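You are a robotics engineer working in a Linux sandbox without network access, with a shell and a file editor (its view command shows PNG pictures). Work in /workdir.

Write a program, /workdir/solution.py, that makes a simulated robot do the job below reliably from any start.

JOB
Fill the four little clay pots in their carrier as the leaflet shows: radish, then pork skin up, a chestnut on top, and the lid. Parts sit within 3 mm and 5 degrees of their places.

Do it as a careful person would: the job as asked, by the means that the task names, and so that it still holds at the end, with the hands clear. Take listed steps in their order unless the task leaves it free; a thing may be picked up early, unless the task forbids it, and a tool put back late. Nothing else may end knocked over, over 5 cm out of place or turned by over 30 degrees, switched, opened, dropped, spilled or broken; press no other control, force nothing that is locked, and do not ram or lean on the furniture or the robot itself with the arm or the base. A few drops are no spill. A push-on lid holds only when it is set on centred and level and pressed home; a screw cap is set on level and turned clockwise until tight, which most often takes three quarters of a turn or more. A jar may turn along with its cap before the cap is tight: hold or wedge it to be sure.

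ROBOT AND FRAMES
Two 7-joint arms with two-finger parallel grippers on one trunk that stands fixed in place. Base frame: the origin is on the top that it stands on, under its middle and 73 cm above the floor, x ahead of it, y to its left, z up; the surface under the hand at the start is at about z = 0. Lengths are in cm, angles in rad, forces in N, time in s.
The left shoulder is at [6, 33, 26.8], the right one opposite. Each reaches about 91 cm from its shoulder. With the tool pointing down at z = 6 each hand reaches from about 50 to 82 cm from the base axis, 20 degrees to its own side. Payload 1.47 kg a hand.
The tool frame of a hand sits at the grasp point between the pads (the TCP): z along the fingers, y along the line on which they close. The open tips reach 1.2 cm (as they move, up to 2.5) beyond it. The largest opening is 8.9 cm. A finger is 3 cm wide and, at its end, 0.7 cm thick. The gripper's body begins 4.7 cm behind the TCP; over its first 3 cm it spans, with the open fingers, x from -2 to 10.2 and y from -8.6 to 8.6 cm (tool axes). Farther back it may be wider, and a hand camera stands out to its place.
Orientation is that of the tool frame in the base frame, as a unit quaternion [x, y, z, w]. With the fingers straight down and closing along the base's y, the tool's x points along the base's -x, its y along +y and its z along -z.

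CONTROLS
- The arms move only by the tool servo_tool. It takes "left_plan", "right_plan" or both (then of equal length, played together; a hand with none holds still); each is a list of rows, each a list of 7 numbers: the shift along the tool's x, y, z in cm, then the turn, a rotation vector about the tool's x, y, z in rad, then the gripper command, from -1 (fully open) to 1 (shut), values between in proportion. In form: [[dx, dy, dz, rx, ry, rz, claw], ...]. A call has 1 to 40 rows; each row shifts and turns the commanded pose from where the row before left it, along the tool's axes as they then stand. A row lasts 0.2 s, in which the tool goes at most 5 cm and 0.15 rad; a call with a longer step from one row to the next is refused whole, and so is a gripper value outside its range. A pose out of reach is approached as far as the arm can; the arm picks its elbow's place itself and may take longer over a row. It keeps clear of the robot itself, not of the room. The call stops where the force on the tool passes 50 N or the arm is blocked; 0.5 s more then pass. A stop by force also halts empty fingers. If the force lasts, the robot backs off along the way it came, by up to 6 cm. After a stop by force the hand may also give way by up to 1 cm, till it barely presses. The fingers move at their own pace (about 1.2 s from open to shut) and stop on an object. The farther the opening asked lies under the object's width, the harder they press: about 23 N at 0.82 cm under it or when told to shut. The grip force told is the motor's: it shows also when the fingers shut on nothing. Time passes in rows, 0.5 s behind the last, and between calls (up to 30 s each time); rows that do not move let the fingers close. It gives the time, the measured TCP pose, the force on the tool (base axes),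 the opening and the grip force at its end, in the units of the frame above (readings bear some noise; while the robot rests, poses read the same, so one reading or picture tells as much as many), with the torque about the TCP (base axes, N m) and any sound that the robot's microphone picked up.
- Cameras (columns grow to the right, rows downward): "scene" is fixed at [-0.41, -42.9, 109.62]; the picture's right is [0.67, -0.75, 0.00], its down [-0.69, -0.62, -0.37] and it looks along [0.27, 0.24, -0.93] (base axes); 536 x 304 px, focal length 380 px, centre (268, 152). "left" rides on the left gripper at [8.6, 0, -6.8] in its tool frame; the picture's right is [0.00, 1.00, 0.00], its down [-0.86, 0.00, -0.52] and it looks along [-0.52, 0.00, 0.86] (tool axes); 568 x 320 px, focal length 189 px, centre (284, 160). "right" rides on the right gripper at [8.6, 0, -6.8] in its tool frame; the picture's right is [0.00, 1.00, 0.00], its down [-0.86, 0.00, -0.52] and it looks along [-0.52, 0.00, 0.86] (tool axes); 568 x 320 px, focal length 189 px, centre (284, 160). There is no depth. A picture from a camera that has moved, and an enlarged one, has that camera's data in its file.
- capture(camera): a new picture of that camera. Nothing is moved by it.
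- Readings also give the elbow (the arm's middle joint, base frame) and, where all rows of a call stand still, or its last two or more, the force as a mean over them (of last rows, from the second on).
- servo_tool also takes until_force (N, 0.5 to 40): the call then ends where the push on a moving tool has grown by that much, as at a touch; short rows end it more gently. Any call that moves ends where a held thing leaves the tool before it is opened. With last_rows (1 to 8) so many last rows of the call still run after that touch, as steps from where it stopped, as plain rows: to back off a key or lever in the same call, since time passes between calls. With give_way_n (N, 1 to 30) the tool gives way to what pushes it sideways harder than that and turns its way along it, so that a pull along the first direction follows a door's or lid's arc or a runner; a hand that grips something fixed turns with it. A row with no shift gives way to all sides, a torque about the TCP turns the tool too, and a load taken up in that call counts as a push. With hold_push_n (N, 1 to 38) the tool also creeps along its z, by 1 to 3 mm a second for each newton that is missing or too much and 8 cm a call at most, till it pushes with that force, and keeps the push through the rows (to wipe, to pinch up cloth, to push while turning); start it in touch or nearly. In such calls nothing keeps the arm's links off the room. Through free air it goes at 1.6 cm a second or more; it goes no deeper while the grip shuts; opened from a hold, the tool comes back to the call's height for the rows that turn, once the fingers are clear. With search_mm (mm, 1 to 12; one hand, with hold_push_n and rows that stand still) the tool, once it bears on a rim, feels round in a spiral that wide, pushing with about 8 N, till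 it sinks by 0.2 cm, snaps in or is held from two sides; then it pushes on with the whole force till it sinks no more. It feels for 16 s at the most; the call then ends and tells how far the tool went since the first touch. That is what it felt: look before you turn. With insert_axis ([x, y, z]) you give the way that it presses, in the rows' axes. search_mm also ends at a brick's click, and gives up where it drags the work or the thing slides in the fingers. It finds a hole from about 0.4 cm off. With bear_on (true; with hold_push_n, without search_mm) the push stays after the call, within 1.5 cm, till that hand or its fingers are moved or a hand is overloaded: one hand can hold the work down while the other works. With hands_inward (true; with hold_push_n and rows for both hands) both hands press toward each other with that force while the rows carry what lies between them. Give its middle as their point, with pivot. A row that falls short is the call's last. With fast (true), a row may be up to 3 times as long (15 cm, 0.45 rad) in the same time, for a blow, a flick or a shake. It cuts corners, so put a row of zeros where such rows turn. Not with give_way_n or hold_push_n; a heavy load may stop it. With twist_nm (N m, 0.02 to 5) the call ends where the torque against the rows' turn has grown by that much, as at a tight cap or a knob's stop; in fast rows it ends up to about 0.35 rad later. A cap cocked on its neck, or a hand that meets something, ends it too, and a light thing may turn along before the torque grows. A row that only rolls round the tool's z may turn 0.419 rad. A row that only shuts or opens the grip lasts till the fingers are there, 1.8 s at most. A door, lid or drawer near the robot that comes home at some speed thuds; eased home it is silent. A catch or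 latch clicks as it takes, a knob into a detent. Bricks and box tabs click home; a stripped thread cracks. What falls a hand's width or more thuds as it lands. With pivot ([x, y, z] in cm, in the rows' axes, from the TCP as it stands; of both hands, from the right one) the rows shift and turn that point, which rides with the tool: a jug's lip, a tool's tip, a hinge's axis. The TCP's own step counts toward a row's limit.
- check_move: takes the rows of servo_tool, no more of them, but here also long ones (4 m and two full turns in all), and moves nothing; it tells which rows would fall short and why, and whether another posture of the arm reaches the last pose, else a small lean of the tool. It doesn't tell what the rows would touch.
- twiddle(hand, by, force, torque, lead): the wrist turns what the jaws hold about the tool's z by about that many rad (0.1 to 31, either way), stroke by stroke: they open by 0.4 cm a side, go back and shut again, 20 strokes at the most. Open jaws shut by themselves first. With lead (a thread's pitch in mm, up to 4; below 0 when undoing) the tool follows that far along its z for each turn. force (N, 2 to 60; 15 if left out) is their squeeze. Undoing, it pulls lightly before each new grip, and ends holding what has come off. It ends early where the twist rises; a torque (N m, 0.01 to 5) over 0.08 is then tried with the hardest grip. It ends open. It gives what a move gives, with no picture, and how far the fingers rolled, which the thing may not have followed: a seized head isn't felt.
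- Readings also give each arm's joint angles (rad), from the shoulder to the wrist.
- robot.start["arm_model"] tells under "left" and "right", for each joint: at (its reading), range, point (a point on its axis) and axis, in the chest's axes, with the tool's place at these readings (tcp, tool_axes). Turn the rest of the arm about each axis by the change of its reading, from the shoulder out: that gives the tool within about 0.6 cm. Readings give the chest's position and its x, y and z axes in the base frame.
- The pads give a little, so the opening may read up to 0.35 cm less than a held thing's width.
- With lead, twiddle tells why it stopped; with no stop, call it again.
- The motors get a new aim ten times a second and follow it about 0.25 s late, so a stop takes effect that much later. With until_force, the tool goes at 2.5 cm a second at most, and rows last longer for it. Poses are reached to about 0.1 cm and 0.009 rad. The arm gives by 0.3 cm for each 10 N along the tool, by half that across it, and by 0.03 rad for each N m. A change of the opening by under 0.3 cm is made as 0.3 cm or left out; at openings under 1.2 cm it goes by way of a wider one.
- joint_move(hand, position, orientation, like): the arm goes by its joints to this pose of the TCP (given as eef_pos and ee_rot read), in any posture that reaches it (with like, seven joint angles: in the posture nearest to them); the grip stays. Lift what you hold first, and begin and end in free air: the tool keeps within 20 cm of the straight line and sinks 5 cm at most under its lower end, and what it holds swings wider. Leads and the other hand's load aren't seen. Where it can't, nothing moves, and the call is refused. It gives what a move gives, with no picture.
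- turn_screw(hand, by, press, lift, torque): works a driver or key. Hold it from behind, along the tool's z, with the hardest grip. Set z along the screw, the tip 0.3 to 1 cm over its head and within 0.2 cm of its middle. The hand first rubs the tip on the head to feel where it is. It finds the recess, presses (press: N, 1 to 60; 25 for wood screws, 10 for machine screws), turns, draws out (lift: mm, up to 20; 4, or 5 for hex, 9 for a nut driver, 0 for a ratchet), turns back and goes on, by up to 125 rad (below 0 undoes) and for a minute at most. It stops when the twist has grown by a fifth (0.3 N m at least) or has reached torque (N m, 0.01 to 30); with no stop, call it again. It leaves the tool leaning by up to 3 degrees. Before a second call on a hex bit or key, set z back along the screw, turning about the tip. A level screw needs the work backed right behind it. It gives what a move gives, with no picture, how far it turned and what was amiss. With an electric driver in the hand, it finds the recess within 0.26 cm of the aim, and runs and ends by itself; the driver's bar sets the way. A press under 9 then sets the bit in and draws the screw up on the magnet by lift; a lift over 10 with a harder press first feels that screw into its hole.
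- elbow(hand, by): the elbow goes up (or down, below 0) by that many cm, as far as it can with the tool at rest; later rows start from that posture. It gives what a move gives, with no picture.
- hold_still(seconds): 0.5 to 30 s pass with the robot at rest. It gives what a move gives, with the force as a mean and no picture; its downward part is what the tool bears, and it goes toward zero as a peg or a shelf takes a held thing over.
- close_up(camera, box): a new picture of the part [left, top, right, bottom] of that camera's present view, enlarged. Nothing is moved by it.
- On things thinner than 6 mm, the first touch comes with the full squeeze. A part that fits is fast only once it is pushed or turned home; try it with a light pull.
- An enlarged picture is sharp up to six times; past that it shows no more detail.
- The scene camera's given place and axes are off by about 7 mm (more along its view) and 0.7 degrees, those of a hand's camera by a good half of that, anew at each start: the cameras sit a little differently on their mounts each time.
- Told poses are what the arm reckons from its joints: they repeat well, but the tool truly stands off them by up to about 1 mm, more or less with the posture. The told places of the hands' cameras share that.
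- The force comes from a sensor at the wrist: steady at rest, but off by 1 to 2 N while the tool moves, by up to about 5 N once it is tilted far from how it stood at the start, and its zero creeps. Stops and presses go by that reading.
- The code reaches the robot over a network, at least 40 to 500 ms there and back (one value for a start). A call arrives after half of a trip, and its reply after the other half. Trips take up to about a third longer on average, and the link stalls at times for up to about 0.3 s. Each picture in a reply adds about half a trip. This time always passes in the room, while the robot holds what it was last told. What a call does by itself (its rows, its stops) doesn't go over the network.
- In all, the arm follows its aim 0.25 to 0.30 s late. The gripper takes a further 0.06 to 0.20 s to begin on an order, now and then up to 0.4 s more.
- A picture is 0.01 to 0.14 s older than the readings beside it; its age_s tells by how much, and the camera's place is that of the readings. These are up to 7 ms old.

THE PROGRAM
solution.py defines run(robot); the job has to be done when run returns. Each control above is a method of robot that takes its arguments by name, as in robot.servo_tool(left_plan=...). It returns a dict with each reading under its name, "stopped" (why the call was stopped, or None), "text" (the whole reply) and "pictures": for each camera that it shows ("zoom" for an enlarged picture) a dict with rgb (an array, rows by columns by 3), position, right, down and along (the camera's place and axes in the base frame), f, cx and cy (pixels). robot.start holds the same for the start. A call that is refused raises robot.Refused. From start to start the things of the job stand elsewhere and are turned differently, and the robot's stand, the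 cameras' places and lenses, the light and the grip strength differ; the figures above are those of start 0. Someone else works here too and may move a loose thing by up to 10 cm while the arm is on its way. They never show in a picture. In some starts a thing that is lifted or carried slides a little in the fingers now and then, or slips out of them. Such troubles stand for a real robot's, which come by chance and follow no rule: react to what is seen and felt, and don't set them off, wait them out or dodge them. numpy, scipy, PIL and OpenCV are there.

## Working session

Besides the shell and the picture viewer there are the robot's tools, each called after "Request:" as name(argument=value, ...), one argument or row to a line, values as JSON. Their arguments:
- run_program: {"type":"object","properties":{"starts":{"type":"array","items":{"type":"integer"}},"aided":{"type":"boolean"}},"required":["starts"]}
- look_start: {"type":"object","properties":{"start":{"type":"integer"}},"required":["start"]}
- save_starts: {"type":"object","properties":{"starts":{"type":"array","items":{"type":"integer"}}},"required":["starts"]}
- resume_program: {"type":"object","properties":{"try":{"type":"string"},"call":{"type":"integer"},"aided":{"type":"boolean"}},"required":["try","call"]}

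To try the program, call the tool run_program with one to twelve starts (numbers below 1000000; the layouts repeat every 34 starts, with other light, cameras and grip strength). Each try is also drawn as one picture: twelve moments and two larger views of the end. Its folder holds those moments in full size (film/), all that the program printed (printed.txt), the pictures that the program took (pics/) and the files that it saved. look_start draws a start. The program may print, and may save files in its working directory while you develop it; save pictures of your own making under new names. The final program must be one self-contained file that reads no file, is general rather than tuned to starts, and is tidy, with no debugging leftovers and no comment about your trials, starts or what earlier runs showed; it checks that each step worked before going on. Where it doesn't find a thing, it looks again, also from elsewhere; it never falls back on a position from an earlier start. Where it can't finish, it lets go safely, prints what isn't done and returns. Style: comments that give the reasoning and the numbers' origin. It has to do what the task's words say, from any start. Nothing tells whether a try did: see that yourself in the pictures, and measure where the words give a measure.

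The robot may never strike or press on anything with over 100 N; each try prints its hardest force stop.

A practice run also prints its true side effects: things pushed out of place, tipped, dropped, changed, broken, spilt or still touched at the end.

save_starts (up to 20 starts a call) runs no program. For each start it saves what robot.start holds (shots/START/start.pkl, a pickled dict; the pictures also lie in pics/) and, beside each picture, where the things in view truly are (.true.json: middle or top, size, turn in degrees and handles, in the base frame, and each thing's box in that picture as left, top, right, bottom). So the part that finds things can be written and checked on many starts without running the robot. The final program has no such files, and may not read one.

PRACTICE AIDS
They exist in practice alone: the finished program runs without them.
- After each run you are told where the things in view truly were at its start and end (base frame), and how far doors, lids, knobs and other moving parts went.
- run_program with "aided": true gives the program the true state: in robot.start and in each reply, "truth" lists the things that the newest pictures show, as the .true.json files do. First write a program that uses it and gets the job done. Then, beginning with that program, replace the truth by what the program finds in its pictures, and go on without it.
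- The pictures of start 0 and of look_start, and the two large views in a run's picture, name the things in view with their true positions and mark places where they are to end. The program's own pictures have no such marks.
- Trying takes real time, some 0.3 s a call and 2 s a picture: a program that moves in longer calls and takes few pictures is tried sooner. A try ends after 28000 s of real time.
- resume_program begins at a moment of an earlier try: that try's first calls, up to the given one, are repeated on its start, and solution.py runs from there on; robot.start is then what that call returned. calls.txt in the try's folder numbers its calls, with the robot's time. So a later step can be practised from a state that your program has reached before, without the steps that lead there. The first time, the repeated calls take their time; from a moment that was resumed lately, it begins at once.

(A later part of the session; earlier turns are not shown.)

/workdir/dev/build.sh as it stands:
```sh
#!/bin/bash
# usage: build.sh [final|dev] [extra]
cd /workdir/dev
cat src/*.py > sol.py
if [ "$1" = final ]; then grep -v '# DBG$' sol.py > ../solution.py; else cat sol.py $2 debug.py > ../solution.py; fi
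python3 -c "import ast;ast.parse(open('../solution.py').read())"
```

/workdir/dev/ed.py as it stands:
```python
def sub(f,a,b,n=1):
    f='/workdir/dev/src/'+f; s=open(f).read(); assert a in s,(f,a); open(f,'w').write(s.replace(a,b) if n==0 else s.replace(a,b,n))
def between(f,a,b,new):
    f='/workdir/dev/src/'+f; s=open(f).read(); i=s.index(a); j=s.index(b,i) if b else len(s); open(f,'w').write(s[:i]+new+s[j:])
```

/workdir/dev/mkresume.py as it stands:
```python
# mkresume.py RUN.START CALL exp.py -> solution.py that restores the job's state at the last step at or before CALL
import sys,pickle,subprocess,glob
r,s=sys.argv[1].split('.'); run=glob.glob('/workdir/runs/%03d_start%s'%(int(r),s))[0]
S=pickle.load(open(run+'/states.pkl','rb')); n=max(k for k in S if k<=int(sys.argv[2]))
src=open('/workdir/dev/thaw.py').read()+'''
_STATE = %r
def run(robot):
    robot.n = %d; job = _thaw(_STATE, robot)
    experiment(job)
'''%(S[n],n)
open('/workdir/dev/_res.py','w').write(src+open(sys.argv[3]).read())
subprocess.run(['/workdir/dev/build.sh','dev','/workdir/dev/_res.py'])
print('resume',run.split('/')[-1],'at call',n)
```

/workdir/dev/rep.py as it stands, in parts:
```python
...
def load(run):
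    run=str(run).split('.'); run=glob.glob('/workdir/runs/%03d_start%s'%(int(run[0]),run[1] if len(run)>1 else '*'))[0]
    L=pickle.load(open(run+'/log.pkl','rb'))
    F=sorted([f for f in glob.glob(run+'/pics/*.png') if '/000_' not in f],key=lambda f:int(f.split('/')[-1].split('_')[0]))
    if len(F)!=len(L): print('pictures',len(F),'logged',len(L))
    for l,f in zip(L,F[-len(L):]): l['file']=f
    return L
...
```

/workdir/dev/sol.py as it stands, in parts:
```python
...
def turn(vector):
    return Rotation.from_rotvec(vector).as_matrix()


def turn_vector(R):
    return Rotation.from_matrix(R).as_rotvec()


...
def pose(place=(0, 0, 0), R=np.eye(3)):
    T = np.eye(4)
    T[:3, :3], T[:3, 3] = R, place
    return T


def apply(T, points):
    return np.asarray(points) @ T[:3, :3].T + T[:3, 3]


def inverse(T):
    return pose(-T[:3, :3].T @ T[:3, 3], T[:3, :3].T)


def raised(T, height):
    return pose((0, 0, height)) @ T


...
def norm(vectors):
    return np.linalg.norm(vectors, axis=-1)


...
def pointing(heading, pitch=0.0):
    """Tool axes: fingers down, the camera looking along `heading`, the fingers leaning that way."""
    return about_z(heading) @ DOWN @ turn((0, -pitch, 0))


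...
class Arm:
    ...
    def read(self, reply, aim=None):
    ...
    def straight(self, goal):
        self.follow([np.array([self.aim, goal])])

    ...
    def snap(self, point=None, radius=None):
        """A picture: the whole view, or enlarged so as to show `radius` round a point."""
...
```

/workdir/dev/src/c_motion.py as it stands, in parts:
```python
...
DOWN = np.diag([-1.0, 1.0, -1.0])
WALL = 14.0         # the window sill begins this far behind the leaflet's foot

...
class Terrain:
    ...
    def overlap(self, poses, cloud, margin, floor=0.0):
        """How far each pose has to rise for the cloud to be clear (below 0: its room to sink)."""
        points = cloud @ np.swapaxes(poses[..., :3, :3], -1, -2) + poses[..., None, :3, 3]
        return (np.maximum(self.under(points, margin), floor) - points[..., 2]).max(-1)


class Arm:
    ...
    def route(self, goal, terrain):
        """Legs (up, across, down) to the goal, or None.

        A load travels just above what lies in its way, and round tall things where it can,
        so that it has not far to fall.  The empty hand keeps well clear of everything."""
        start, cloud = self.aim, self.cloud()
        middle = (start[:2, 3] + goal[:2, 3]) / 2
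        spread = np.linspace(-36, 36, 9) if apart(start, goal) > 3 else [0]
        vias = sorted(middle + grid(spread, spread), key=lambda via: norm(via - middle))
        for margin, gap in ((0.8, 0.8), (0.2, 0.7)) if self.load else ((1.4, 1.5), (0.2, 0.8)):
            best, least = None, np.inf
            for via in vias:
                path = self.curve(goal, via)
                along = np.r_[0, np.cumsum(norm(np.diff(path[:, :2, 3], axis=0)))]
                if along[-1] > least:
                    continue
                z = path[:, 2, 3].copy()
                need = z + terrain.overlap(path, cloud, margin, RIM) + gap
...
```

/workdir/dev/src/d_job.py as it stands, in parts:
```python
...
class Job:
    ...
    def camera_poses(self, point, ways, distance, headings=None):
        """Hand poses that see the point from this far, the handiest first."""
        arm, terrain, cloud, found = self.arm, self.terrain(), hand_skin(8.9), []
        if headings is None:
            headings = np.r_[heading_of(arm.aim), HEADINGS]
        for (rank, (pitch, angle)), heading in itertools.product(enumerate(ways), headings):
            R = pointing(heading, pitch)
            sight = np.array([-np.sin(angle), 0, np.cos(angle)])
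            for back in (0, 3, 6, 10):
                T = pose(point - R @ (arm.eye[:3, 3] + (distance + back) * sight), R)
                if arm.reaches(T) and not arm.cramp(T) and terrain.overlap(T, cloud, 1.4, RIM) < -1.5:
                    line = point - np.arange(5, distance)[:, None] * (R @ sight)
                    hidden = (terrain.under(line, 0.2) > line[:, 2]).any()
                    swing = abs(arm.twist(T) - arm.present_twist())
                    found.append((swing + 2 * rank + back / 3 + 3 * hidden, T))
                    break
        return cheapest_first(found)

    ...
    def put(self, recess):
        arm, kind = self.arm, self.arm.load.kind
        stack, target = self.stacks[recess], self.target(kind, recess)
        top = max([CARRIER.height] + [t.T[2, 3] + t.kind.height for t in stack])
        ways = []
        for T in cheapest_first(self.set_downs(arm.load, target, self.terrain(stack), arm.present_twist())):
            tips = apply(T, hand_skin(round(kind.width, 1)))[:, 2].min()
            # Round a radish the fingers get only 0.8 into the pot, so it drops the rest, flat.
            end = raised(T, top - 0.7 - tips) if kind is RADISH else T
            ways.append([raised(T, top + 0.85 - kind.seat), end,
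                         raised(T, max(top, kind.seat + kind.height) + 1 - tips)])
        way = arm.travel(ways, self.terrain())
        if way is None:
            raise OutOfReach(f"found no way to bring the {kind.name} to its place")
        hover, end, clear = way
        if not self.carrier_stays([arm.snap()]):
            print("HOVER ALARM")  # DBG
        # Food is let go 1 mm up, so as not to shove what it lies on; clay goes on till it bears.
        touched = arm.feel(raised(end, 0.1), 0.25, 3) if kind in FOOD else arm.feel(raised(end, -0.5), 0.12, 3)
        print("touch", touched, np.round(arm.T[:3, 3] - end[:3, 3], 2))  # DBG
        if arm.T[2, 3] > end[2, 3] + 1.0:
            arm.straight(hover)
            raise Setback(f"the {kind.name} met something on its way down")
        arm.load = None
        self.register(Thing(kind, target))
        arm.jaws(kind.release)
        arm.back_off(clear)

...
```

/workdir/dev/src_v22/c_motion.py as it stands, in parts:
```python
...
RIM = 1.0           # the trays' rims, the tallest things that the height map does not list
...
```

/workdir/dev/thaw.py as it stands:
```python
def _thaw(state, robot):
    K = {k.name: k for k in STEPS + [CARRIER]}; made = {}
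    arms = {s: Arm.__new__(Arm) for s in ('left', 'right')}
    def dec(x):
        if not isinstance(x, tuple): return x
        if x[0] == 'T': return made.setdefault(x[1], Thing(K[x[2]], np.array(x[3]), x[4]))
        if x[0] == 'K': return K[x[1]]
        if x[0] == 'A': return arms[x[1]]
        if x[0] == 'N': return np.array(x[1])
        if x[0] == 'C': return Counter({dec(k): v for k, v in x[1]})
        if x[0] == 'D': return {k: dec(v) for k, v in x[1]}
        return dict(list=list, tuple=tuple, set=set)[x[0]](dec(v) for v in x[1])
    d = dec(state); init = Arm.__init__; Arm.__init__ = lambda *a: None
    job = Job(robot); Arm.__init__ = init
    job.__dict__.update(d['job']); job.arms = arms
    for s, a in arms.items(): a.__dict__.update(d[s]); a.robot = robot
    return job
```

```bash
cd /workdir; grep -v "^   pic" runs/027_start15/log.txt | cut -c1-170
```

```text
stays carrier(29.58,-20.99,0.07|-88 t0 s0.91) moved 0.09 -0.0
examine pot(36.50,7.85,0.00|-88 t0 s0.87) pot(36.98,7.82,0.09|8 t0 s0.86)
gripped pot 7.87 19.4 at [36.92  7.88  5.69]
held pot [ 0.12 -0.   -0.18] score 0.75
[[ 3.690e+01  7.900e+00  6.600e+00 -1.718e+02]
 [ 3.690e+01  7.900e+00  7.500e+00 -1.718e+02]
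 [ 3.690e+01  7.900e+00  7.500e+00 -1.718e+02]
 [ 3.680e+01  7.800e+00  7.500e+00 -1.725e+02]
 [ 3.650e+01  7.700e+00  7.500e+00 -1.745e+02]
 [ 3.610e+01  7.400e+00  7.500e+00 -1.777e+02]
 [ 3.540e+01  6.900e+00  7.500e+00  1.780e+02]
 [ 3.470e+01  6.300e+00  7.500e+00  1.729e+02]
 [ 3.390e+01  5.400e+00  7.500e+00  1.670e+02]
 [ 3.310e+01  4.400e+00  7.500e+00  1.606e+02]
 [ 3.220e+01  3.100e+00  7.500e+00  1.537e+02]
 [ 3.120e+01  1.600e+00  7.500e+00  1.465e+02]
 [ 3.030e+01 -1.000e-01  7.500e+00  1.391e+02]
 [ 2.940e+01 -2.100e+00  7.500e+00  1.318e+02]
 [ 2.850e+01 -4.100e+00  8.100e+00  1.246e+02]
 [ 2.760e+01 -6.200e+00  8.500e+00  1.177e+02]
 [ 2.680e+01 -8.400e+00  8.500e+00  1.113e+02]
 [ 2.600e+01 -1.050e+01  8.500e+00  1.056e+02]
 [ 2.540e+01 -1.230e+01  8.500e+00  1.009e+02]
 [ 2.490e+01 -1.380e+01  8.500e+00  9.720e+01]
 [ 2.460e+01 -1.500e+01  8.500e+00  9.450e+01]
 [ 2.440e+01 -1.570e+01  8.500e+00  9.280e+01]
 [ 2.430e+01 -1.590e+01  8.500e+00  9.220e+01]
 [ 2.430e+01 -1.590e+01  8.500e+00  9.220e+01]]
half t 206.0 tcp [30.25 -0.21  7.48] pot in tool [-18.23  -3.18   4.43] tilt 0 7.87 19.7
end t 209.6 tcp [ 24.29 -15.96   8.55] pot in tool [ 0.15 -0.    2.55] tilt 0 7.87 20.0
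real {'check_move': 3, 'servo_tool': 13, 'capture': 3, 'close_up': 3} cpu 2
```

```bash
cd /workdir; cat > dev/exp_a.py <<'E'
def experiment(job):
    arm = job.arm; robot = job.robot
    arm.read(robot._r.hold_still(seconds=0.5)); arm.opening = 0
    def tell(tag):
        v = arm.snap()
        x = min((x for x in v.truth if 'clay pot' in x['name']), key=lambda x: norm(np.array(x['centre']) - arm.T[:3, 3]))
        print(tag, 't', robot.time, 'tcp', np.round(arm.T[:3, 3], 2), 'pot in tool', np.round(apply(inverse(arm.T), x['centre']), 2), 'tilt', x['tilt'], arm.width, arm.grip)
    P = np.array([[36.9,7.9,6.5,-171.9],[37,7.9,7.4,-171.9],[37,7.9,7.4,-171.9],[36.9,7.8,7.4,-172.6],[36.6,7.6,7.4,-174.6],[36.1,7.4,7.4,-177.9],[35.5,6.9,7.4,177.9],[34.8,6.3,7.4,172.8],[33.9,5.4,7.4,166.9],[33.1,4.4,7.4,160.4],[32.2,3.1,7.4,153.5],[31.3,1.6,7.4,146.3],[30.3,-.2,7.4,139],[29.4,-2.1,7.4,131.6],[28.5,-4.1,8,124.4],[27.6,-6.2,8.4,117.6],[26.8,-8.4,8.4,111.1],[26.1,-10.5,8.4,105.4],[25.4,-12.3,8.4,100.7],[24.9,-13.8,8.5,97],[24.6,-15,8.5,94.3],[24.4,-15.7,8.5,92.6],[24.3,-16,8.5,92],[24.3,-16,8.5,92]])
    poses = [pose(p[:3], pointing(np.radians(p[3]))) for p in P]
    def go(dz, slow=False):
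        ps = [raised(T, dz) for T in poses]
        if slow:
            arm.run(ps[:12]); q = []
            for a, b in zip(ps[11:], ps[12:]):
                s = inverse(a) @ b; q += [a @ pose(s[:3, 3] * k / 3, turn(turn_vector(s[:3, :3]) * k / 3)) for k in (1, 2, 3)]
            arm.run(q)
        else: arm.run(ps)
        tell('dz %g slow %d' % (dz, slow))
        arm.run([raised(T, 2) for T in poses[::-1][:-1]])
    go(1.5); go(-0.5, True); go(0.3); go(0); go(-0.2); go(-0.4); go(-0.6)
E
python3 dev/mkresume.py 25.15 116 dev/exp_a.py
```

```text
resume 025_start15 at call 116
```

Request:
resume_program(
  try="025_start15",
  call=131,
  aided=true,
)

```text
start 15: the program ran to its end; ended at 291 s after 23 calls; force stops 0; side effects: lp pot3 is still touched; picture: runs/028_start15/film.png
truly, at the start (base frame, cm): bamboo carrier middle [29.7, -21.0, 1.0], turned -88.0 degrees; little clay pot middle [19.7, 0.6, 3.1], turned 11.0 degrees; radish round middle [48.0, 13.3, 1.3], turned -90.0 degrees; braised pork square middle [48.9, -19.8, 1.8], turned -88.0 degrees; glazed chestnut middle [14.5, -61.8, 1.4], turned -99.0 degrees; little clay lid middle [25.7, -37.8, 1.9], turned -91.0 degrees; little clay pot middle [18.5, 14.1, 3.1], turned -15.0 degrees; radish round middle [48.0, 6.1, 1.3], turned -90.0 degrees; braised pork square middle [48.8, -26.4, 1.8], turned -98.0 degrees; glazed chestnut middle [20.3, -62.7, 1.4], turned -49.0 degrees; little clay lid middle [16.6, -49.6, 1.9], turned -34.0 degrees; little clay pot middle [37.1, -3.3, 3.1], turned -4.0 degrees; radish round middle [48.0, -1.1, 1.3], turned -90.0 degrees; braised pork square middle [48.6, -33.0, 1.8], turned -90.0 degrees; glazed chestnut middle [26.2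, -63.6, 1.4], turned 1.0 degrees; little clay lid middle [57.1, -53.8, 1.9], turned 14.0 degrees
truly, at the end (base frame, cm): bamboo carrier middle [29.7, -21.0, 1.0], turned -88.0 degrees; little clay pot middle [35.0, -26.0, 4.1], turned 92.0 degrees; radish round middle [48.0, 13.3, 1.3], turned -90.0 degrees; braised pork square middle [48.9, -19.8, 1.8], turned -88.0 degrees; glazed chestnut middle [14.5, -61.8, 1.4], turned -99.0 degrees; little clay lid middle [25.7, -37.8, 1.9], turned -91.0 degrees; little clay pot middle [18.5, 14.1, 3.1], turned -15.0 degrees; radish round middle [48.0, 6.1, 1.3], turned -90.0 degrees; braised pork square middle [48.8, -26.4, 1.8], turned -98.0 degrees; glazed chestnut middle [20.3, -62.7, 1.4], turned -49.0 degrees; little clay lid middle [16.6, -49.6, 1.9], turned -34.0 degrees; little clay pot middle [24.7, -26.5, 4.1], turned -88.0 degrees; radish round middle [48.0, -1.1, 1.3], turned -90.0 degrees; braised pork square middle [48.6, -33.0, 1.8], turned -90.0 degrees; glazed chestnut middle [26.2, -63.6, 1.4], turned 1.0 degrees; little clay lid middle [57.1, -53.8, 1.9], turned 14.0 degrees
dz -0.6 slow 0 t 284.9 tcp [ 24.38 -16.05   7.83] pot in tool [-1.45  0.02  1.73] tilt 62 7.84 19.1 | real 83 s
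```

```bash
cd /workdir; grep -v "^   pic" runs/028_start15/log.txt | cut -c1-170
```

```text
dz 1.5 slow 0 t 209.9 tcp [ 24.33 -16.    10.01] pot in tool [0.1  0.04 2.41] tilt 0 7.87 19.8
dz -0.5 slow 1 t 227.2 tcp [ 24.33 -15.99   8.01] pot in tool [-1.3  -0.02  2.01] tilt 54 7.84 18.8
dz 0.3 slow 0 t 238.7 tcp [ 24.31 -16.07   8.77] pot in tool [-1.27 -0.03  1.97] tilt 54 7.84 18.7
dz 0 slow 0 t 250.3 tcp [ 24.3  -16.08   8.54] pot in tool [-1.29  0.06  1.94] tilt 53 7.84 18.6
dz -0.2 slow 0 t 261.8 tcp [ 24.28 -16.1    8.3 ] pot in tool [-1.3   0.03  2.  ] tilt 54 7.84 18.6
dz -0.4 slow 0 t 273.3 tcp [ 24.36 -16.02   8.1 ] pot in tool [-1.33  0.01  1.9 ] tilt 57 7.84 18.8
dz -0.6 slow 0 t 284.9 tcp [ 24.38 -16.05   7.83] pot in tool [-1.45  0.02  1.73] tilt 62 7.84 19.1
real {'servo_tool': 75, 'capture': 7} cpu 1
```

```bash
cd /workdir; python3 - <<'E'
s=open('/workdir/dev/exp_a.py').read()
i=s.index('    def go(')
s=s[:i]+'''    def go(dz, n):
        ps = [raised(T, dz) for T in poses]
        arm.straight(ps[11]); q = []
        for a, b in zip(ps[11:], ps[12:]):
            s = inverse(a) @ b; q += [a @ pose(s[:3, 3] * k / n, turn(turn_vector(s[:3, :3]) * k / n)) for k in range(1, n + 1)]
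        arm.run(q)
        v = arm.snap(); x = min((x for x in v.truth if 'clay pot' in x['name']), key=lambda x: norm(np.array(x['centre']) - arm.T[:3, 3]))
        print(dz, n, np.round(arm.T[:3, 3], 2), x['centre'], x['tilt'])
        arm.straight(raised(arm.aim, 2)); arm.straight(raised(poses[11], 3))
        return x['tilt'] < 3
    arm.straight(raised(arm.aim, 3))
    for dz in (0, -0.2, -0.4, -0.55, -0.7, -0.8):
        if not go(dz, 3): break
'''
open('/workdir/dev/exp_a.py','w').write(s)
E
python3 dev/mkresume.py 25.15 116 dev/exp_a.py
```

```text
resume 025_start15 at call 116
```

Request:
resume_program(
  try="025_start15",
  call=131,
  aided=true,
)

```text
start 15: the program ran to its end; ended at 297 s after 32 calls; force stops 0; side effects: lp pot3 is still touched; picture: runs/029_start15/film.png
truly, at the start (base frame, cm): bamboo carrier middle [29.7, -21.0, 1.0], turned -88.0 degrees; little clay pot middle [19.7, 0.6, 3.1], turned 11.0 degrees; radish round middle [48.0, 13.3, 1.3], turned -90.0 degrees; braised pork square middle [48.9, -19.8, 1.8], turned -88.0 degrees; glazed chestnut middle [14.5, -61.8, 1.4], turned -99.0 degrees; little clay lid middle [25.7, -37.8, 1.9], turned -91.0 degrees; little clay pot middle [18.5, 14.1, 3.1], turned -15.0 degrees; radish round middle [48.0, 6.1, 1.3], turned -90.0 degrees; braised pork square middle [48.8, -26.4, 1.8], turned -98.0 degrees; glazed chestnut middle [20.3, -62.7, 1.4], turned -49.0 degrees; little clay lid middle [16.6, -49.6, 1.9], turned -34.0 degrees; little clay pot middle [37.1, -3.3, 3.1], turned -4.0 degrees; radish round middle [48.0, -1.1, 1.3], turned -90.0 degrees; braised pork square middle [48.6, -33.0, 1.8], turned -90.0 degrees; glazed chestnut middle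 [26.2, -63.6, 1.4], turned 1.0 degrees; little clay lid middle [57.1, -53.8, 1.9], turned 14.0 degrees
truly, at the end (base frame, cm): bamboo carrier middle [29.7, -21.0, 1.0], turned -88.0 degrees; little clay pot middle [35.0, -26.0, 4.1], turned 92.0 degrees; radish round middle [48.0, 13.3, 1.3], turned -90.0 degrees; braised pork square middle [48.9, -19.8, 1.8], turned -88.0 degrees; glazed chestnut middle [14.5, -61.8, 1.4], turned -99.0 degrees; little clay lid middle [25.7, -37.8, 1.9], turned -91.0 degrees; little clay pot middle [18.5, 14.1, 3.1], turned -15.0 degrees; radish round middle [48.0, 6.1, 1.3], turned -90.0 degrees; braised pork square middle [48.8, -26.4, 1.8], turned -98.0 degrees; glazed chestnut middle [20.3, -62.7, 1.4], turned -49.0 degrees; little clay lid middle [16.6, -49.6, 1.9], turned -34.0 degrees; little clay pot middle [24.7, -26.5, 4.1], turned -88.0 degrees; radish round middle [48.0, -1.1, 1.3], turned -90.0 degrees; braised pork square middle [48.6, -33.0, 1.8], turned -90.0 degrees; glazed chestnut middle [26.2, -63.6, 1.4], turned 1.0 degrees; little clay lid middle [57.1, -53.8, 1.9], turned 14.0 degrees
-0.8 3 [ 24.21 -16.09   7.64] [24.7, -26.5, 4.1] 0 | real 82 s
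```

```bash
cd /workdir; grep -v "^   pic" runs/029_start15/log.txt | cut -c1-170; python3 - <<'E'
import pickle,numpy as np
L=pickle.load(open('/workdir/runs/029_start15/log.pkl','rb'))
print([x for x in L[0]['truth'] if 'carrier' in x['name']])
E
```

```text
0 3 [ 24.33 -16.01   8.5 ] [24.7, -26.5, 4.1] 0
-0.2 3 [ 24.28 -16.07   8.25] [24.7, -26.5, 4.1] 0
-0.4 3 [ 24.29 -16.06   8.02] [24.7, -26.5, 4.1] 0
-0.55 3 [ 24.2  -16.06   7.95] [24.7, -26.5, 4.1] 0
-0.7 3 [ 24.26 -16.01   7.81] [24.7, -26.5, 4.1] 0
-0.8 3 [ 24.21 -16.09   7.64] [24.7, -26.5, 4.1] 0
real {'servo_tool': 73, 'capture': 7} cpu 1
[{'name': 'bamboo carrier', 'centre': [29.7, -21.0, 1.0], 'size': [21.2, 21.2, 2.0], 'yaw': -88.0, 'tilt': 0, 'foot_top_z': [0.0, 2.0]}]
```

```bash
cd /workdir; python3 - <<'E'
import cv2,glob,numpy as np
F=sorted(glob.glob('runs/029_start15/pics/*.png'),key=lambda f:int(f.split('/')[-1].split('_')[0]))[-6:]
ims=[cv2.imread(f)[100:,170:400] for f in F]
cv2.imwrite('dev/img/t.png',np.hstack(ims))
E
```

```text
(no output)
```

View /workdir/dev/img/t.png

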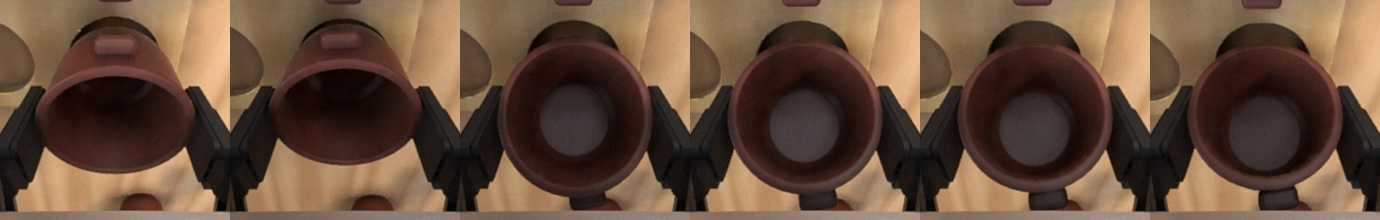

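```bash
cd /workdir; cat > /tmp/e4.py <<'E'
from ed import *
sub('c_motion.py','((0.8, 0.8), (0.2, 0.7)) if self.load else ((1.4, 1.5), (0.2, 0.8))','((0.8, GAP), (0.2, GAP)) if self.load else ((1.4, GAP + 0.6), (0.2, GAP))')
sub('c_motion.py','WALL = 14.0 ','GAP = 1.6           # to keep above things: on the move, the hand sags by up to half of this\nWALL = 14.0 ')
sub('d_job.py','raised(T, top + 0.85 - kind.seat), end,','raised(T, top + GAP - kind.seat), end,')
sub('d_job.py','terrain.overlap(T, cloud, 1.4, RIM) < -1.5','terrain.overlap(T, cloud, 1.4, RIM) < -GAP')
E
PYTHONPATH=dev python3 /tmp/e4.py; dev/build.sh dev
```

```text
(no output)
```

Request:
run_program(
  starts=[15,16,17,18,19,20,21,22,23,24],
  aided=true,
)

```text
start 15: the program ran to its end; ended at 1169 s after 710 calls; force stops 0; side effects: none; picture: runs/030_start15/film.png
truly, at the start (base frame, cm): bamboo carrier middle [29.7, -21.0, 1.0], turned -88.0 degrees; little clay pot middle [19.7, 0.6, 3.1], turned 11.0 degrees; radish round middle [48.0, 13.3, 1.3], turned -90.0 degrees; braised pork square middle [48.9, -19.8, 1.8], turned -88.0 degrees; glazed chestnut middle [14.5, -61.8, 1.4], turned -99.0 degrees; little clay lid middle [25.7, -37.8, 1.9], turned -91.0 degrees; little clay pot middle [18.5, 14.1, 3.1], turned -15.0 degrees; radish round middle [48.0, 6.1, 1.3], turned -90.0 degrees; braised pork square middle [48.8, -26.4, 1.8], turned -98.0 degrees; glazed chestnut middle [20.3, -62.7, 1.4], turned -49.0 degrees; little clay lid middle [16.6, -49.6, 1.9], turned -34.0 degrees; little clay pot middle [37.1, -3.3, 3.1], turned -4.0 degrees; radish round middle [48.0, -1.1, 1.3], turned -90.0 degrees; braised pork square middle [48.6, -33.0, 1.8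], turned -90.0 degrees; glazed chestnut middle [26.2, -63.6, 1.4], turned 1.0 degrees; little clay lid middle [57.1, -53.8, 1.9], turned 14.0 degrees
truly, at the end (base frame, cm): bamboo carrier middle [29.7, -21.0, 1.0], turned -88.0 degrees; little clay pot middle [35.0, -26.0, 4.1], turned 94.0 degrees; radish round middle [34.6, -15.7, 2.4], turned -124.0 degrees; braised pork square middle [24.6, -26.4, 4.4], turned -88.0 degrees; little clay lid middle [34.7, -15.7, 8.5], turned -46.0 degrees; little clay pot middle [34.7, -15.6, 4.1], turned 92.0 degrees; radish round middle [24.2, -16.1, 2.4], turned -123.0 degrees; little clay lid middle [35.0, -25.9, 8.5], turned 51.0 degrees; little clay pot middle [24.6, -26.5, 4.1], turned -88.0 degrees; radish round middle [35.1, -26.1, 2.4], turned -118.0 degrees; little clay lid middle [24.6, -26.5, 8.5], turned 56.0 degrees; little clay pot middle [24.3, -16.1, 4.1], turned -89.0 degrees; radish round middle [24.5, -26.5, 2.4], turned -126.0 degrees; little clay lid middle [24.3, -16.1, 8.5], turned 78.0 degrees; chestnut dish middle [23.2, -63.0, 0.6], turned -99.0 degrees; red cake box inner wall middle [20.3, -82.2, 0.2], turned to 0.0 degrees (shut 90.0, open 0.0)
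truly, parts that move: red cake box inner wall turns from 90 (shut) to 0 (open) degrees: 0 at the start, 0 to 0 on the way, 0 at the end
done [5, 5, 5, 5] time 1168.7 | real 1181 s

start 16: the program ran to its end; ended at 987 s after 680 calls; force stops 0; side effects: none; picture: runs/030_start16/film.png
truly, at the start (base frame, cm): bamboo carrier middle [31.0, -21.1, 1.0], turned -90.0 degrees; little clay pot middle [15.0, -2.3, 3.1], turned -31.0 degrees; radish round middle [48.0, 13.3, 1.3], turned -90.0 degrees; braised pork square middle [49.1, -19.3, 1.8], turned -86.0 degrees; glazed chestnut middle [31.7, -60.6, 1.4], turned -102.0 degrees; little clay lid middle [22.2, -40.9, 1.9], turned -130.0 degrees; little clay pot middle [8.3, 11.0, 3.1], turned 85.0 degrees; radish round middle [48.0, 6.1, 1.3], turned -90.0 degrees; braised pork square middle [49.1, -25.9, 1.8], turned -96.0 degrees; glazed chestnut middle [37.5, -61.9, 1.4], turned -52.0 degrees; little clay lid middle [20.2, -54.0, 1.9], turned -2.0 degrees; little clay pot middle [32.4, -0.8, 3.1], turned -4.0 degrees; radish round middle [48.0, -1.1, 1.3], turned -90.0 degrees; braised pork square middle [49.2, -32.5, 1.8], turned -88.0 degrees; glazed chestnut middle [43.3, -63.0, 1.4], turned -2.0 degrees; little clay lid middle [34.3, -37.9, 1.9], turned -90.0 degrees
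truly, at the end (base frame, cm): bamboo carrier middle [31.0, -21.1, 1.0], turned -90.0 degrees; little clay pot middle [36.3, -26.3, 4.1], turned -90.0 degrees; radish round middle [36.2, -15.8, 2.4], turned -123.0 degrees; braised pork square middle [25.7, -26.2, 4.4], turned -90.0 degrees; glazed chestnut middle [25.9, -15.8, 6.6], turned -88.0 degrees; little clay lid middle [36.1, -15.8, 8.5], turned -83.0 degrees; little clay pot middle [25.8, -15.8, 4.1], turned 90.0 degrees; radish round middle [25.7, -15.8, 2.4], turned -125.0 degrees; braised pork square middle [25.8, -15.8, 4.4], turned -90.0 degrees; glazed chestnut middle [36.1, -15.7, 6.6], turned -89.0 degrees; little clay lid middle [36.2, -26.2, 8.5], turned 66.0 degrees; little clay pot middle [25.8, -26.2, 4.1], turned -90.0 degrees; radish round middle [36.2, -26.3, 2.4], turned -114.0 degrees; braised pork square middle [36.1, -15.9, 4.4], turned -91.0 degrees; glazed chestnut middle [25.7, -26.1, 6.6], turned -92.0 degrees; little clay lid middle [25.9, -15.8, 8.5], turned -40.0 degrees
done [5, 5, 5, 5] time 987.0 | real 1074 s

start 17: the program ran to its end; ended at 962 s after 625 calls; force stops 0; side effects: none; picture: runs/030_start17/film.png
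truly, at the start (base frame, cm): bamboo carrier middle [30.9, -20.2, 1.0], turned -86.0 degrees; little clay pot middle [20.5, -2.1, 3.1], turned -1.0 degrees; radish round middle [48.0, 13.3, 1.3], turned -90.0 degrees; braised pork square middle [49.3, -19.6, 1.8], turned -86.0 degrees; glazed chestnut middle [18.4, -61.2, 1.4], turned -86.0 degrees; little clay lid middle [18.5, -39.4, 1.9], turned -86.0 degrees; radish round middle [48.0, 6.1, 1.3], turned -90.0 degrees; braised pork square middle [49.3, -26.2, 1.8], turned -96.0 degrees; glazed chestnut middle [24.4, -60.8, 1.4], turned -36.0 degrees; little clay lid middle [21.3, -50.1, 1.9], turned 11.0 degrees; little clay pot middle [36.5, -1.1, 3.1], turned 6.0 degrees; radish round middle [48.0, -1.1, 1.3], turned -90.0 degrees; braised pork square middle [49.3, -32.8, 1.8], turned -88.0 degrees; glazed chestnut middle [30.3, -60.3, 1.4], turned 14.0 degrees; little clay lid middle [30.0, -38.5, 1.9], turned -87.0 degrees; little clay pot middle [33.9, 11.8, 3.1], turned -12.0 degrees
truly, at the end (base frame, cm): bamboo carrier middle [30.9, -20.2, 1.0], turned -86.0 degrees; little clay pot middle [35.6, -14.6, 4.1], turned 94.0 degrees; radish round middle [35.7, -14.7, 2.4], turned -123.0 degrees; braised pork square middle [25.2, -15.5, 4.4], turned -86.0 degrees; little clay pot middle [25.2, -15.5, 4.1], turned 94.0 degrees; radish round middle [36.3, -25.0, 2.4], turned -119.0 degrees; little clay lid middle [36.4, -24.9, 8.5], turned 74.0 degrees; little clay pot middle [36.4, -25.0, 4.1], turned 94.0 degrees; radish round middle [25.3, -15.6, 2.4], turned -122.0 degrees; little clay lid middle [35.6, -14.7, 8.5], turned -42.0 degrees; little clay pot middle [26.0, -25.8, 4.1], turned -85.0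 degrees; radish round middle [26.0, -25.9, 2.4], turned -118.0 degrees; little clay lid middle [26.0, -25.8, 8.5], turned -140.0 degrees; chestnut dish middle [27.3, -60.4, 0.6], turned -86.0 degrees; red cake box inner wall middle [20.3, -82.2, 0.2], turned to 0.0 degrees (shut 90.0, open 0.0); red cake box wall top middle [20.3, -84.9, 0.2], turned to -0.0 degrees (shut 90.0, open 0.0)
truly, parts that move: red cake box inner wall turns from 90 (shut) to 0 (open) degrees: 0 at the start, 0 to 0 on the way, 0 at the end; red cake box wall top turns from 90 (shut) to 0 (open) degrees: -0 at the start, -0 to -0 on the way, -0 at the end
done [5, 5, 5, 5] time 962.3 | real 1044 s

start 18: the program ran to its end; ended at 1130 s after 778 calls; force stops 0; side effects: none; picture: runs/030_start18/film.png
truly, at the start (base frame, cm): bamboo carrier middle [30.4, -19.4, 1.0], turned -89.0 degrees; little clay pot middle [15.6, -2.1, 3.1], turned -8.0 degrees; radish round middle [48.0, 13.3, 1.3], turned -90.0 degrees; braised pork square middle [47.5, -19.9, 1.8], turned -83.0 degrees; glazed chestnut middle [23.6, -61.2, 1.4], turned -87.0 degrees; little clay lid middle [24.2, -39.3, 1.9], turned -90.0 degrees; little clay pot middle [31.7, 14.6, 3.1], turned 32.0 degrees; radish round middle [48.0, 6.1, 1.3], turned -90.0 degrees; braised pork square middle [47.8, -26.5, 1.8], turned -93.0 degrees; glazed chestnut middle [29.6, -61.0, 1.4], turned -37.0 degrees; little clay lid middle [17.8, -50.7, 1.9], turned -82.0 degrees; little clay pot middle [28.8, -0.6, 3.1], turned 26.0 degrees; radish round middle [48.0, -1.1, 1.3], turned -90.0 degrees; braised pork square middle [48.1, -33.1, 1.8], turned -85.0 degrees; glazed chestnut middle [35.5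, -60.6, 1.4], turned 13.0 degrees; little clay lid middle [34.2, -39.0, 1.9], turned -97.0 degrees
truly, at the end (base frame, cm): bamboo carrier middle [30.4, -19.4, 1.0], turned -89.0 degrees; little clay pot middle [25.2, -24.8, 4.1], turned -89.0 degrees; radish round middle [35.4, -14.2, 2.4], turned -122.0 degrees; braised pork square middle [25.0, -14.3, 4.4], turned -89.0 degrees; little clay lid middle [35.4, -14.1, 8.5], turned -33.0 degrees; little clay pot middle [25.1, -14.3, 4.1], turned 91.0 degrees; radish round middle [25.0, -14.3, 2.4], turned -126.0 degrees; braised pork square middle [25.2, -24.8, 4.4], turned -89.0 degrees; little clay lid middle [35.7, -24.4, 8.5], turned -9.0 degrees; little clay pot middle [35.6, -24.4, 4.1], turned 91.0 degrees; radish round middle [35.6, -24.5, 2.4], turned -113.0 degrees; braised pork square middle [35.4, -14.1, 4.4], turned -88.0 degrees; little clay lid middle [25.1, -14.3, 8.5], turned -40.0 degrees; little clay pot middle [35.4, -14.2, 4.1], turned -90.0 degrees; little clay lid middle [25.3, -24.8, 8.5], turned -34.0 degrees; red cake box inner wall middle [20.3, -82.2, 0.2], turned to 0.0 degrees (shut 90.0, open 0.0)
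truly, parts that move: red cake box inner wall turns from 90 (shut) to 0 (open) degrees: 0 at the start, 0 to 0 on the way, 0 at the end
done [5, 5, 5, 5] time 1130.3 | real 1204 s

start 19: the program ran to its end; ended at 965 s after 650 calls; force stops 0; side effects: none; picture: runs/030_start19/film.png
truly, at the start (base frame, cm): bamboo carrier middle [31.0, -10.0, 1.0], turned -85.0 degrees; little clay pot middle [23.0, 7.3, 3.1], turned 4.0 degrees; radish round middle [48.0, 23.3, 1.3], turned -90.0 degrees; braised pork square middle [48.2, -13.7, 1.8], turned -88.0 degrees; glazed chestnut middle [25.9, -49.6, 1.4], turned -90.0 degrees; little clay lid middle [21.0, -28.7, 1.9], turned -101.0 degrees; little clay pot middle [15.9, 19.7, 3.1], turned -25.0 degrees; radish round middle [48.0, 16.1, 1.3], turned -90.0 degrees; braised pork square middle [48.0, -20.3, 1.8], turned -98.0 degrees; glazed chestnut middle [31.9, -49.7, 1.4], turned -40.0 degrees; little clay lid middle [18.2, -39.3, 1.9], turned -93.0 degrees; little clay pot middle [34.5, 8.5, 3.1], turned 6.0 degrees; radish round middle [48.0, 8.9, 1.3], turned -90.0 degrees; braised pork square middle [47.8, -26.9, 1.8], turned -90.0 degrees; glazed chestnut middle [37.9, -49.6, 1.4], turned 10.0 degrees; little clay lid middle [31.9, -28.8, 1.9], turned -78.0 degrees
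truly, at the end (base frame, cm): bamboo carrier middle [31.0, -10.0, 1.0], turned -85.0 degrees; little clay pot middle [35.8, -4.5, 4.1], turned 95.0 degrees; radish round middle [35.8, -4.5, 2.4], turned -129.0 degrees; braised pork square middle [25.4, -5.3, 4.4], turned -85.0 degrees; little clay lid middle [25.4, -5.3, 8.5], turned -64.0 degrees; little clay pot middle [36.6, -14.6, 4.1], turned -85.0 degrees; radish round middle [36.7, -14.7, 2.4], turned -116.0 degrees; braised pork square middle [26.1, -15.7, 4.4], turned -85.0 degrees; little clay lid middle [36.6, -14.7, 8.5], turned -36.0 degrees; little clay pot middle [26.2, -15.7, 4.1], turned 95.0 degrees; radish round middle [25.4, -5.3, 2.4], turned -126.0 degrees; little clay lid middle [35.8, -4.5, 8.5], turned -44.0 degrees; little clay pot middle [25.4, -5.3, 4.1], turned -85.0 degrees; radish round middle [26.2, -15.6, 2.4], turned -120.0 degrees; little clay lid middle [26.2, -15.6, 8.5], turned -179.0 degrees; red cake box inner wall middle [20.3, -72.2, 0.2], turned to 0.0 degrees (shut 90.0, open 0.0)
truly, parts that move: red cake box inner wall turns from 90 (shut) to 0 (open) degrees: 0 at the start, 0 to 0 on the way, 0 at the end
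done [5, 5, 5, 5] time 965.4 | real 1090 s

start 20: the program ran to its end; ended at 1154 s after 650 calls; force stops 0; side effects: none; picture: runs/030_start20/film.png
truly, at the start (base frame, cm): bamboo carrier middle [31.0, -20.2, 1.0], turned -92.0 degrees; little clay pot middle [22.0, -1.0, 3.1], turned -21.0 degrees; radish round middle [48.0, 13.3, 1.3], turned -90.0 degrees; braised pork square middle [48.2, -19.6, 1.8], turned -86.0 degrees; glazed chestnut middle [25.9, -59.6, 1.4], turned -90.0 degrees; little clay lid middle [21.8, -38.9, 1.9], turned -104.0 degrees; little clay pot middle [7.8, 10.1, 3.1], turned 94.0 degrees; radish round middle [48.0, 6.1, 1.3], turned -90.0 degrees; braised pork square middle [48.2, -26.2, 1.8], turned -96.0 degrees; glazed chestnut middle [31.9, -59.7, 1.4], turned -40.0 degrees; little clay lid middle [14.1, -68.1, 1.9], turned -94.0 degrees; little clay pot middle [36.9, 1.5, 3.1], turned 10.0 degrees; radish round middle [48.0, -1.1, 1.3], turned -90.0 degrees; braised pork square middle [48.2, -32.8, 1.8], turned -88.0 degrees; glazed chestnut middle [37.9, -59.6, 1.4], turned 10.0 degrees; little clay lid middle [34.1, -45.3, 1.9], turned 66.0 degrees
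truly, at the end (base frame, cm): bamboo carrier middle [31.0, -20.2, 1.0], turned -92.0 degrees; little clay pot middle [36.0, -25.4, 4.1], turned -92.0 degrees; radish round middle [36.4, -15.3, 2.4], turned -122.0 degrees; braised pork square middle [25.6, -25.1, 4.4], turned -92.0 degrees; little clay lid middle [36.4, -15.4, 8.5], turned -56.0 degrees; little clay pot middle [26.0, -14.8, 4.1], turned 88.0 degrees; radish round middle [25.8, -14.7, 2.4], turned -125.0 degrees; braised pork square middle [25.9, -14.8, 4.4], turned -91.0 degrees; little clay lid middle [36.0, -25.5, 8.5], turned -6.0 degrees; little clay pot middle [25.6, -25.1, 4.1], turned -92.0 degrees; radish round middle [35.9, -25.5, 2.4], turned -114.0 degrees; braised pork square middle [36.4, -15.3, 4.4], turned -92.0 degrees; little clay lid middle [25.9, -14.9, 8.5], turned 132.0 degrees; little clay pot middle [36.4, -15.3, 4.1], turned 88.0 degrees; braised pork square middle [36.0, -25.5, 4.4], turned -92.0 degrees; little clay lid middle [25.6, -25.2, 8.5], turned -53.0 degrees
done [5, 5, 5, 5] time 1154.3 | real 1161 s

start 21: the program ran to its end; ended at 1037 s after 649 calls; force stops 0; side effects: none; picture: runs/030_start21/film.png
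truly, at the start (base frame, cm): bamboo carrier middle [29.4, -10.9, 1.0], turned -95.0 degrees; little clay pot middle [25.6, 10.4, 3.1], turned 1.0 degrees; radish round middle [48.0, 23.3, 1.3], turned -90.0 degrees; braised pork square middle [46.5, -13.3, 1.8], turned -81.0 degrees; glazed chestnut middle [20.9, -53.9, 1.4], turned -90.0 degrees; little clay lid middle [25.8, -28.0, 1.9], turned -90.0 degrees; little clay pot middle [12.9, 20.0, 3.1], turned 39.0 degrees; radish round middle [48.0, 16.1, 1.3], turned -90.0 degrees; braised pork square middle [47.1, -19.9, 1.8], turned -91.0 degrees; glazed chestnut middle [26.9, -53.9, 1.4], turned -40.0 degrees; little clay lid middle [19.2, -39.4, 1.9], turned -48.0 degrees; little clay pot middle [37.3, 8.5, 3.1], turned 4.0 degrees; radish round middle [48.0, 8.9, 1.3], turned -90.0 degrees; braised pork square middle [47.6, -26.4, 1.8], turned -83.0 degrees; glazed chestnut middle [32.8, -53.9, 1.4], turned 10.0 degrees; little clay lid middle [35.0, -40.8, 1.9], turned 152.0 degrees
truly, at the end (base frame, cm): bamboo carrier middle [29.4, -10.9, 1.0], turned -95.0 degrees; little clay pot middle [34.0, -16.6, 4.1], turned 85.0 degrees; radish round middle [35.1, -6.3, 2.4], turned -128.0 degrees; braised pork square middle [24.7, -5.3, 4.4], turned -5.0 degrees; little clay lid middle [34.9, -6.3, 8.5], turned -62.0 degrees; little clay pot middle [34.9, -6.3, 4.1], turned 85.0 degrees; radish round middle [24.8, -5.4, 2.4], turned -135.0 degrees; braised pork square middle [23.8, -15.8, 4.4], turned -95.0 degrees; little clay lid middle [24.6, -5.4, 8.5], turned 28.0 degrees; little clay pot middle [23.7, -15.7, 4.1], turned 85.0 degrees; braised pork square middle [35.0, -6.3, 4.4], turned -5.0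 degrees; little clay lid middle [23.8, -15.7, 8.5], turned -149.0 degrees; little clay pot middle [24.7, -5.4, 4.1], turned -95.0 degrees; little clay lid middle [34.0, -16.6, 8.5], turned 122.0 degrees; red cake box inner wall middle [20.3, -72.2, 0.2], turned to 0.0 degrees (shut 90.0, open 0.0); red cake box wall top middle [20.3, -74.9, 0.2], turned to -0.0 degrees (shut 90.0, open 0.0)
truly, parts that move: red cake box inner wall turns from 90 (shut) to 0 (open) degrees: 0 at the start, 0 to 0 on the way, 0 at the end; red cake box wall top turns from 90 (shut) to 0 (open) degrees: -0 at the start, -0 to -0 on the way, -0 at the end
done [5, 5, 5, 5] time 1037.2 | real 1082 s

start 22: the program ran to its end; ended at 884 s after 620 calls; force stops 0; side effects: none; picture: runs/030_start22/film.png
truly, at the start (base frame, cm): bamboo carrier middle [25.1, -9.3, 1.0], turned -95.0 degrees; radish round middle [43.0, 23.3, 1.3], turned -90.0 degrees; braised pork square middle [42.9, -10.6, 1.8], turned -88.0 degrees; glazed chestnut middle [16.0, -55.5, 1.4], turned -73.0 degrees; little clay lid middle [18.2, -28.2, 1.9], turned -80.0 degrees; little clay pot middle [53.9, 22.2, 3.1], turned -95.0 degrees; radish round middle [43.0, 16.1, 1.3], turned -90.0 degrees; braised pork square middle [42.6, -17.2, 1.8], turned -98.0 degrees; glazed chestnut middle [21.7, -53.8, 1.4], turned -23.0 degrees; little clay lid middle [20.0, -39.7, 1.9], turned -101.0 degrees; little clay pot middle [32.3, 10.4, 3.1], turned 3.0 degrees; radish round middle [43.0, 8.9, 1.3], turned -90.0 degrees; braised pork square middle [42.3, -23.8, 1.8], turned -90.0 degrees; glazed chestnut middle [27.4, -51.9, 1.4], turned 27.0 degrees; little clay lid middle [30.7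, -28.3, 1.9], turned -95.0 degrees; little clay pot middle [31.2, 22.4, 3.1], turned 34.0 degrees
truly, at the end (base frame, cm): bamboo carrier middle [25.1, -9.3, 1.0], turned -95.0 degrees; little clay pot middle [29.9, -15.1, 4.1], turned 85.0 degrees; radish round middle [30.8, -4.6, 2.4], turned -130.0 degrees; braised pork square middle [19.6, -14.1, 4.4], turned -95.0 degrees; little clay lid middle [30.8, -4.7, 8.5], turned -54.0 degrees; little clay pot middle [30.8, -4.6, 4.1], turned -95.0 degrees; radish round middle [20.5, -3.8, 2.4], turned -136.0 degrees; braised pork square middle [20.5, -3.8, 4.4], turned -95.0 degrees; little clay lid middle [29.9, -15.1, 8.5], turned -27.0 degrees; little clay pot middle [19.6, -14.0, 4.1], turned -94.0 degrees; radish round middle [29.9, -15.1, 2.4], turned -122.0 degrees; little clay pot middle [20.5, -3.8, 4.1], turned 85.0 degrees; radish round middle [19.6, -14.1, 2.4], turned -121.0 degrees; little clay lid middle [19.6, -14.0, 8.5], turned 75.0 degrees; red cake box inner wall middle [15.3, -72.2, 0.2], turned to 0.0 degrees (shut 90.0, open 0.0); red cake box wall top middle [15.3, -74.9, 0.2], turned to -0.0 degrees (shut 90.0, open 0.0)
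truly, parts that move: red cake box inner wall turns from 90 (shut) to 0 (open) degrees: 0 at the start, 0 to 0 on the way, 0 at the end; red cake box wall top turns from 90 (shut) to 0 (open) degrees: -0 at the start, -0 to -0 on the way, -0 at the end
done [5, 5, 5, 5] time 883.7 | real 1028 s

start 23: the program ran to its end; ended at 929 s after 653 calls; force stops 0; side effects: none; picture: runs/030_start23/film.png
truly, at the start (base frame, cm): bamboo carrier middle [32.3, -10.0, 1.0], turned -90.0 degrees; little clay pot middle [18.5, 7.8, 3.1], turned 5.0 degrees; radish round middle [48.0, 23.3, 1.3], turned -90.0 degrees; braised pork square middle [49.3, -9.6, 1.8], turned -86.0 degrees; glazed chestnut middle [28.2, -49.1, 1.4], turned -90.0 degrees; little clay lid middle [19.1, -28.4, 1.9], turned -75.0 degrees; little clay pot middle [16.7, 23.0, 3.1], turned -164.0 degrees; radish round middle [48.0, 16.1, 1.3], turned -90.0 degrees; braised pork square middle [49.3, -16.2, 1.8], turned -96.0 degrees; glazed chestnut middle [34.1, -49.2, 1.4], turned -40.0 degrees; little clay lid middle [33.9, -61.1, 1.9], turned -98.0 degrees; little clay pot middle [33.4, 8.0, 3.1], turned 2.0 degrees; radish round middle [48.0, 8.9, 1.3], turned -90.0 degrees; braised pork square middle [49.3, -22.8, 1.8], turned -88.0 degrees; glazed chestnut middle [40.1, -49.1, 1.4], turned 10.0 degrees; little clay lid middle [32.4, -36.2, 1.9], turned -111.0 degrees
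truly, at the end (base frame, cm): bamboo carrier middle [32.3, -10.0, 1.0], turned -90.0 degrees; little clay pot middle [37.4, -15.3, 4.1], turned 90.0 degrees; radish round middle [37.4, -4.9, 2.4], turned -130.0 degrees; braised pork square middle [27.1, -4.8, 4.4], turned -90.0 degrees; little clay lid middle [37.5, -4.7, 8.5], turned -51.0 degrees; little clay pot middle [27.0, -4.9, 4.1], turned 90.0 degrees; radish round middle [27.0, -4.9, 2.4], turned -126.0 degrees; braised pork square middle [27.0, -15.2, 4.4], turned -90.0 degrees; little clay lid middle [37.4, -15.3, 8.5], turned -23.0 degrees; little clay pot middle [27.0, -15.1, 4.1], turned 90.0 degrees; radish round middle [37.4, -15.3, 2.4], turned -117.0 degrees; little clay lid middle [27.1, -4.9, 8.5], turned -51.0 degrees; little clay pot middle [37.5, -4.7, 4.1], turned 90.0 degrees; radish round middle [27.0, -15.2, 2.4], turned -120.0 degrees; little clay lid middle [27.0, -15.2, 8.5], turned 144.0 degrees; red cake box inner wall middle [20.3, -72.2, 0.2], turned to 0.0 degrees (shut 90.0, open 0.0)
truly, parts that move: red cake box inner wall turns from 90 (shut) to 0 (open) degrees: 0 at the start, 0 to 0 on the way, 0 at the end
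done [5, 5, 5, 5] time 929.1 | real 1071 s

start 24: the program ran to its end; ended at 306 s after 165 calls; force stops 0; side effects: none; picture: runs/030_start24/film.png
truly, at the start (base frame, cm): bamboo carrier middle [30.1, -10.1, 1.0], turned -96.0 degrees; little clay pot middle [21.3, 8.6, 3.1], turned -7.0 degrees; radish round middle [48.0, 23.3, 1.3], turned -90.0 degrees; braised pork square middle [48.4, -9.2, 1.8], turned -86.0 degrees; glazed chestnut middle [25.0, -49.3, 1.4], turned -86.0 degrees; little clay lid middle [16.6, -27.4, 1.9], turned 91.0 degrees; radish round middle [48.0, 16.1, 1.3], turned -90.0 degrees; braised pork square middle [48.4, -15.8, 1.8], turned -96.0 degrees; glazed chestnut middle [31.0, -49.0, 1.4], turned -36.0 degrees; little clay lid middle [61.8, -39.7, 1.9], turned 51.0 degrees; little clay pot middle [36.3, 11.8, 3.1], turned -3.0 degrees; radish round middle [48.0, 8.9, 1.3], turned -90.0 degrees; braised pork square middle [48.3, -22.4, 1.8], turned -88.0 degrees; glazed chestnut middle [36.9, -48.5, 1.4], turned 14.0 degrees; little clay lid middle [27.9, -32.2, 1.9], turned -69.0 degrees; little clay pot middle [31.2, 25.0, 3.1], turned -128.0 degrees
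truly, at the end (base frame, cm): bamboo carrier middle [30.1, -10.1, 1.0], turned -96.0 degrees; little clay pot middle [34.8, -16.0, 4.1], turned 84.0 degrees; radish round middle [48.0, 23.3, 1.3], turned -90.0 degrees; braised pork square middle [48.4, -9.2, 1.8], turned -86.0 degrees; glazed chestnut middle [25.0, -49.3, 1.4], turned -86.0 degrees; little clay lid middle [16.6, -27.4, 1.9], turned 91.0 degrees; little clay pot middle [8.4, 16.8, 3.1], turned 54.0 degrees; radish round middle [48.0, 16.1, 1.3], turned -90.0 degrees; braised pork square middle [48.4, -15.8, 1.8], turned -96.0 degrees; glazed chestnut middle [31.0, -49.0, 1.4], turned -36.0 degrees; little clay lid middle [61.8, -39.7, 1.9], turned 51.0 degrees; little clay pot middle [24.3, -14.9, 4.1], turned -97.0 degrees; radish round middle [48.0, 8.9, 1.3], turned -90.0 degrees; braised pork square middle [48.3, -22.4, 1.8], turned -88.0 degrees; glazed chestnut middle [36.9, -48.5, 1.4], turned 14.0 degrees; little clay lid middle [27.9, -32.2, 1.9], turned -69.0 degrees
done [1, 1, 0, 0] time 238.4 | real 369 s
```

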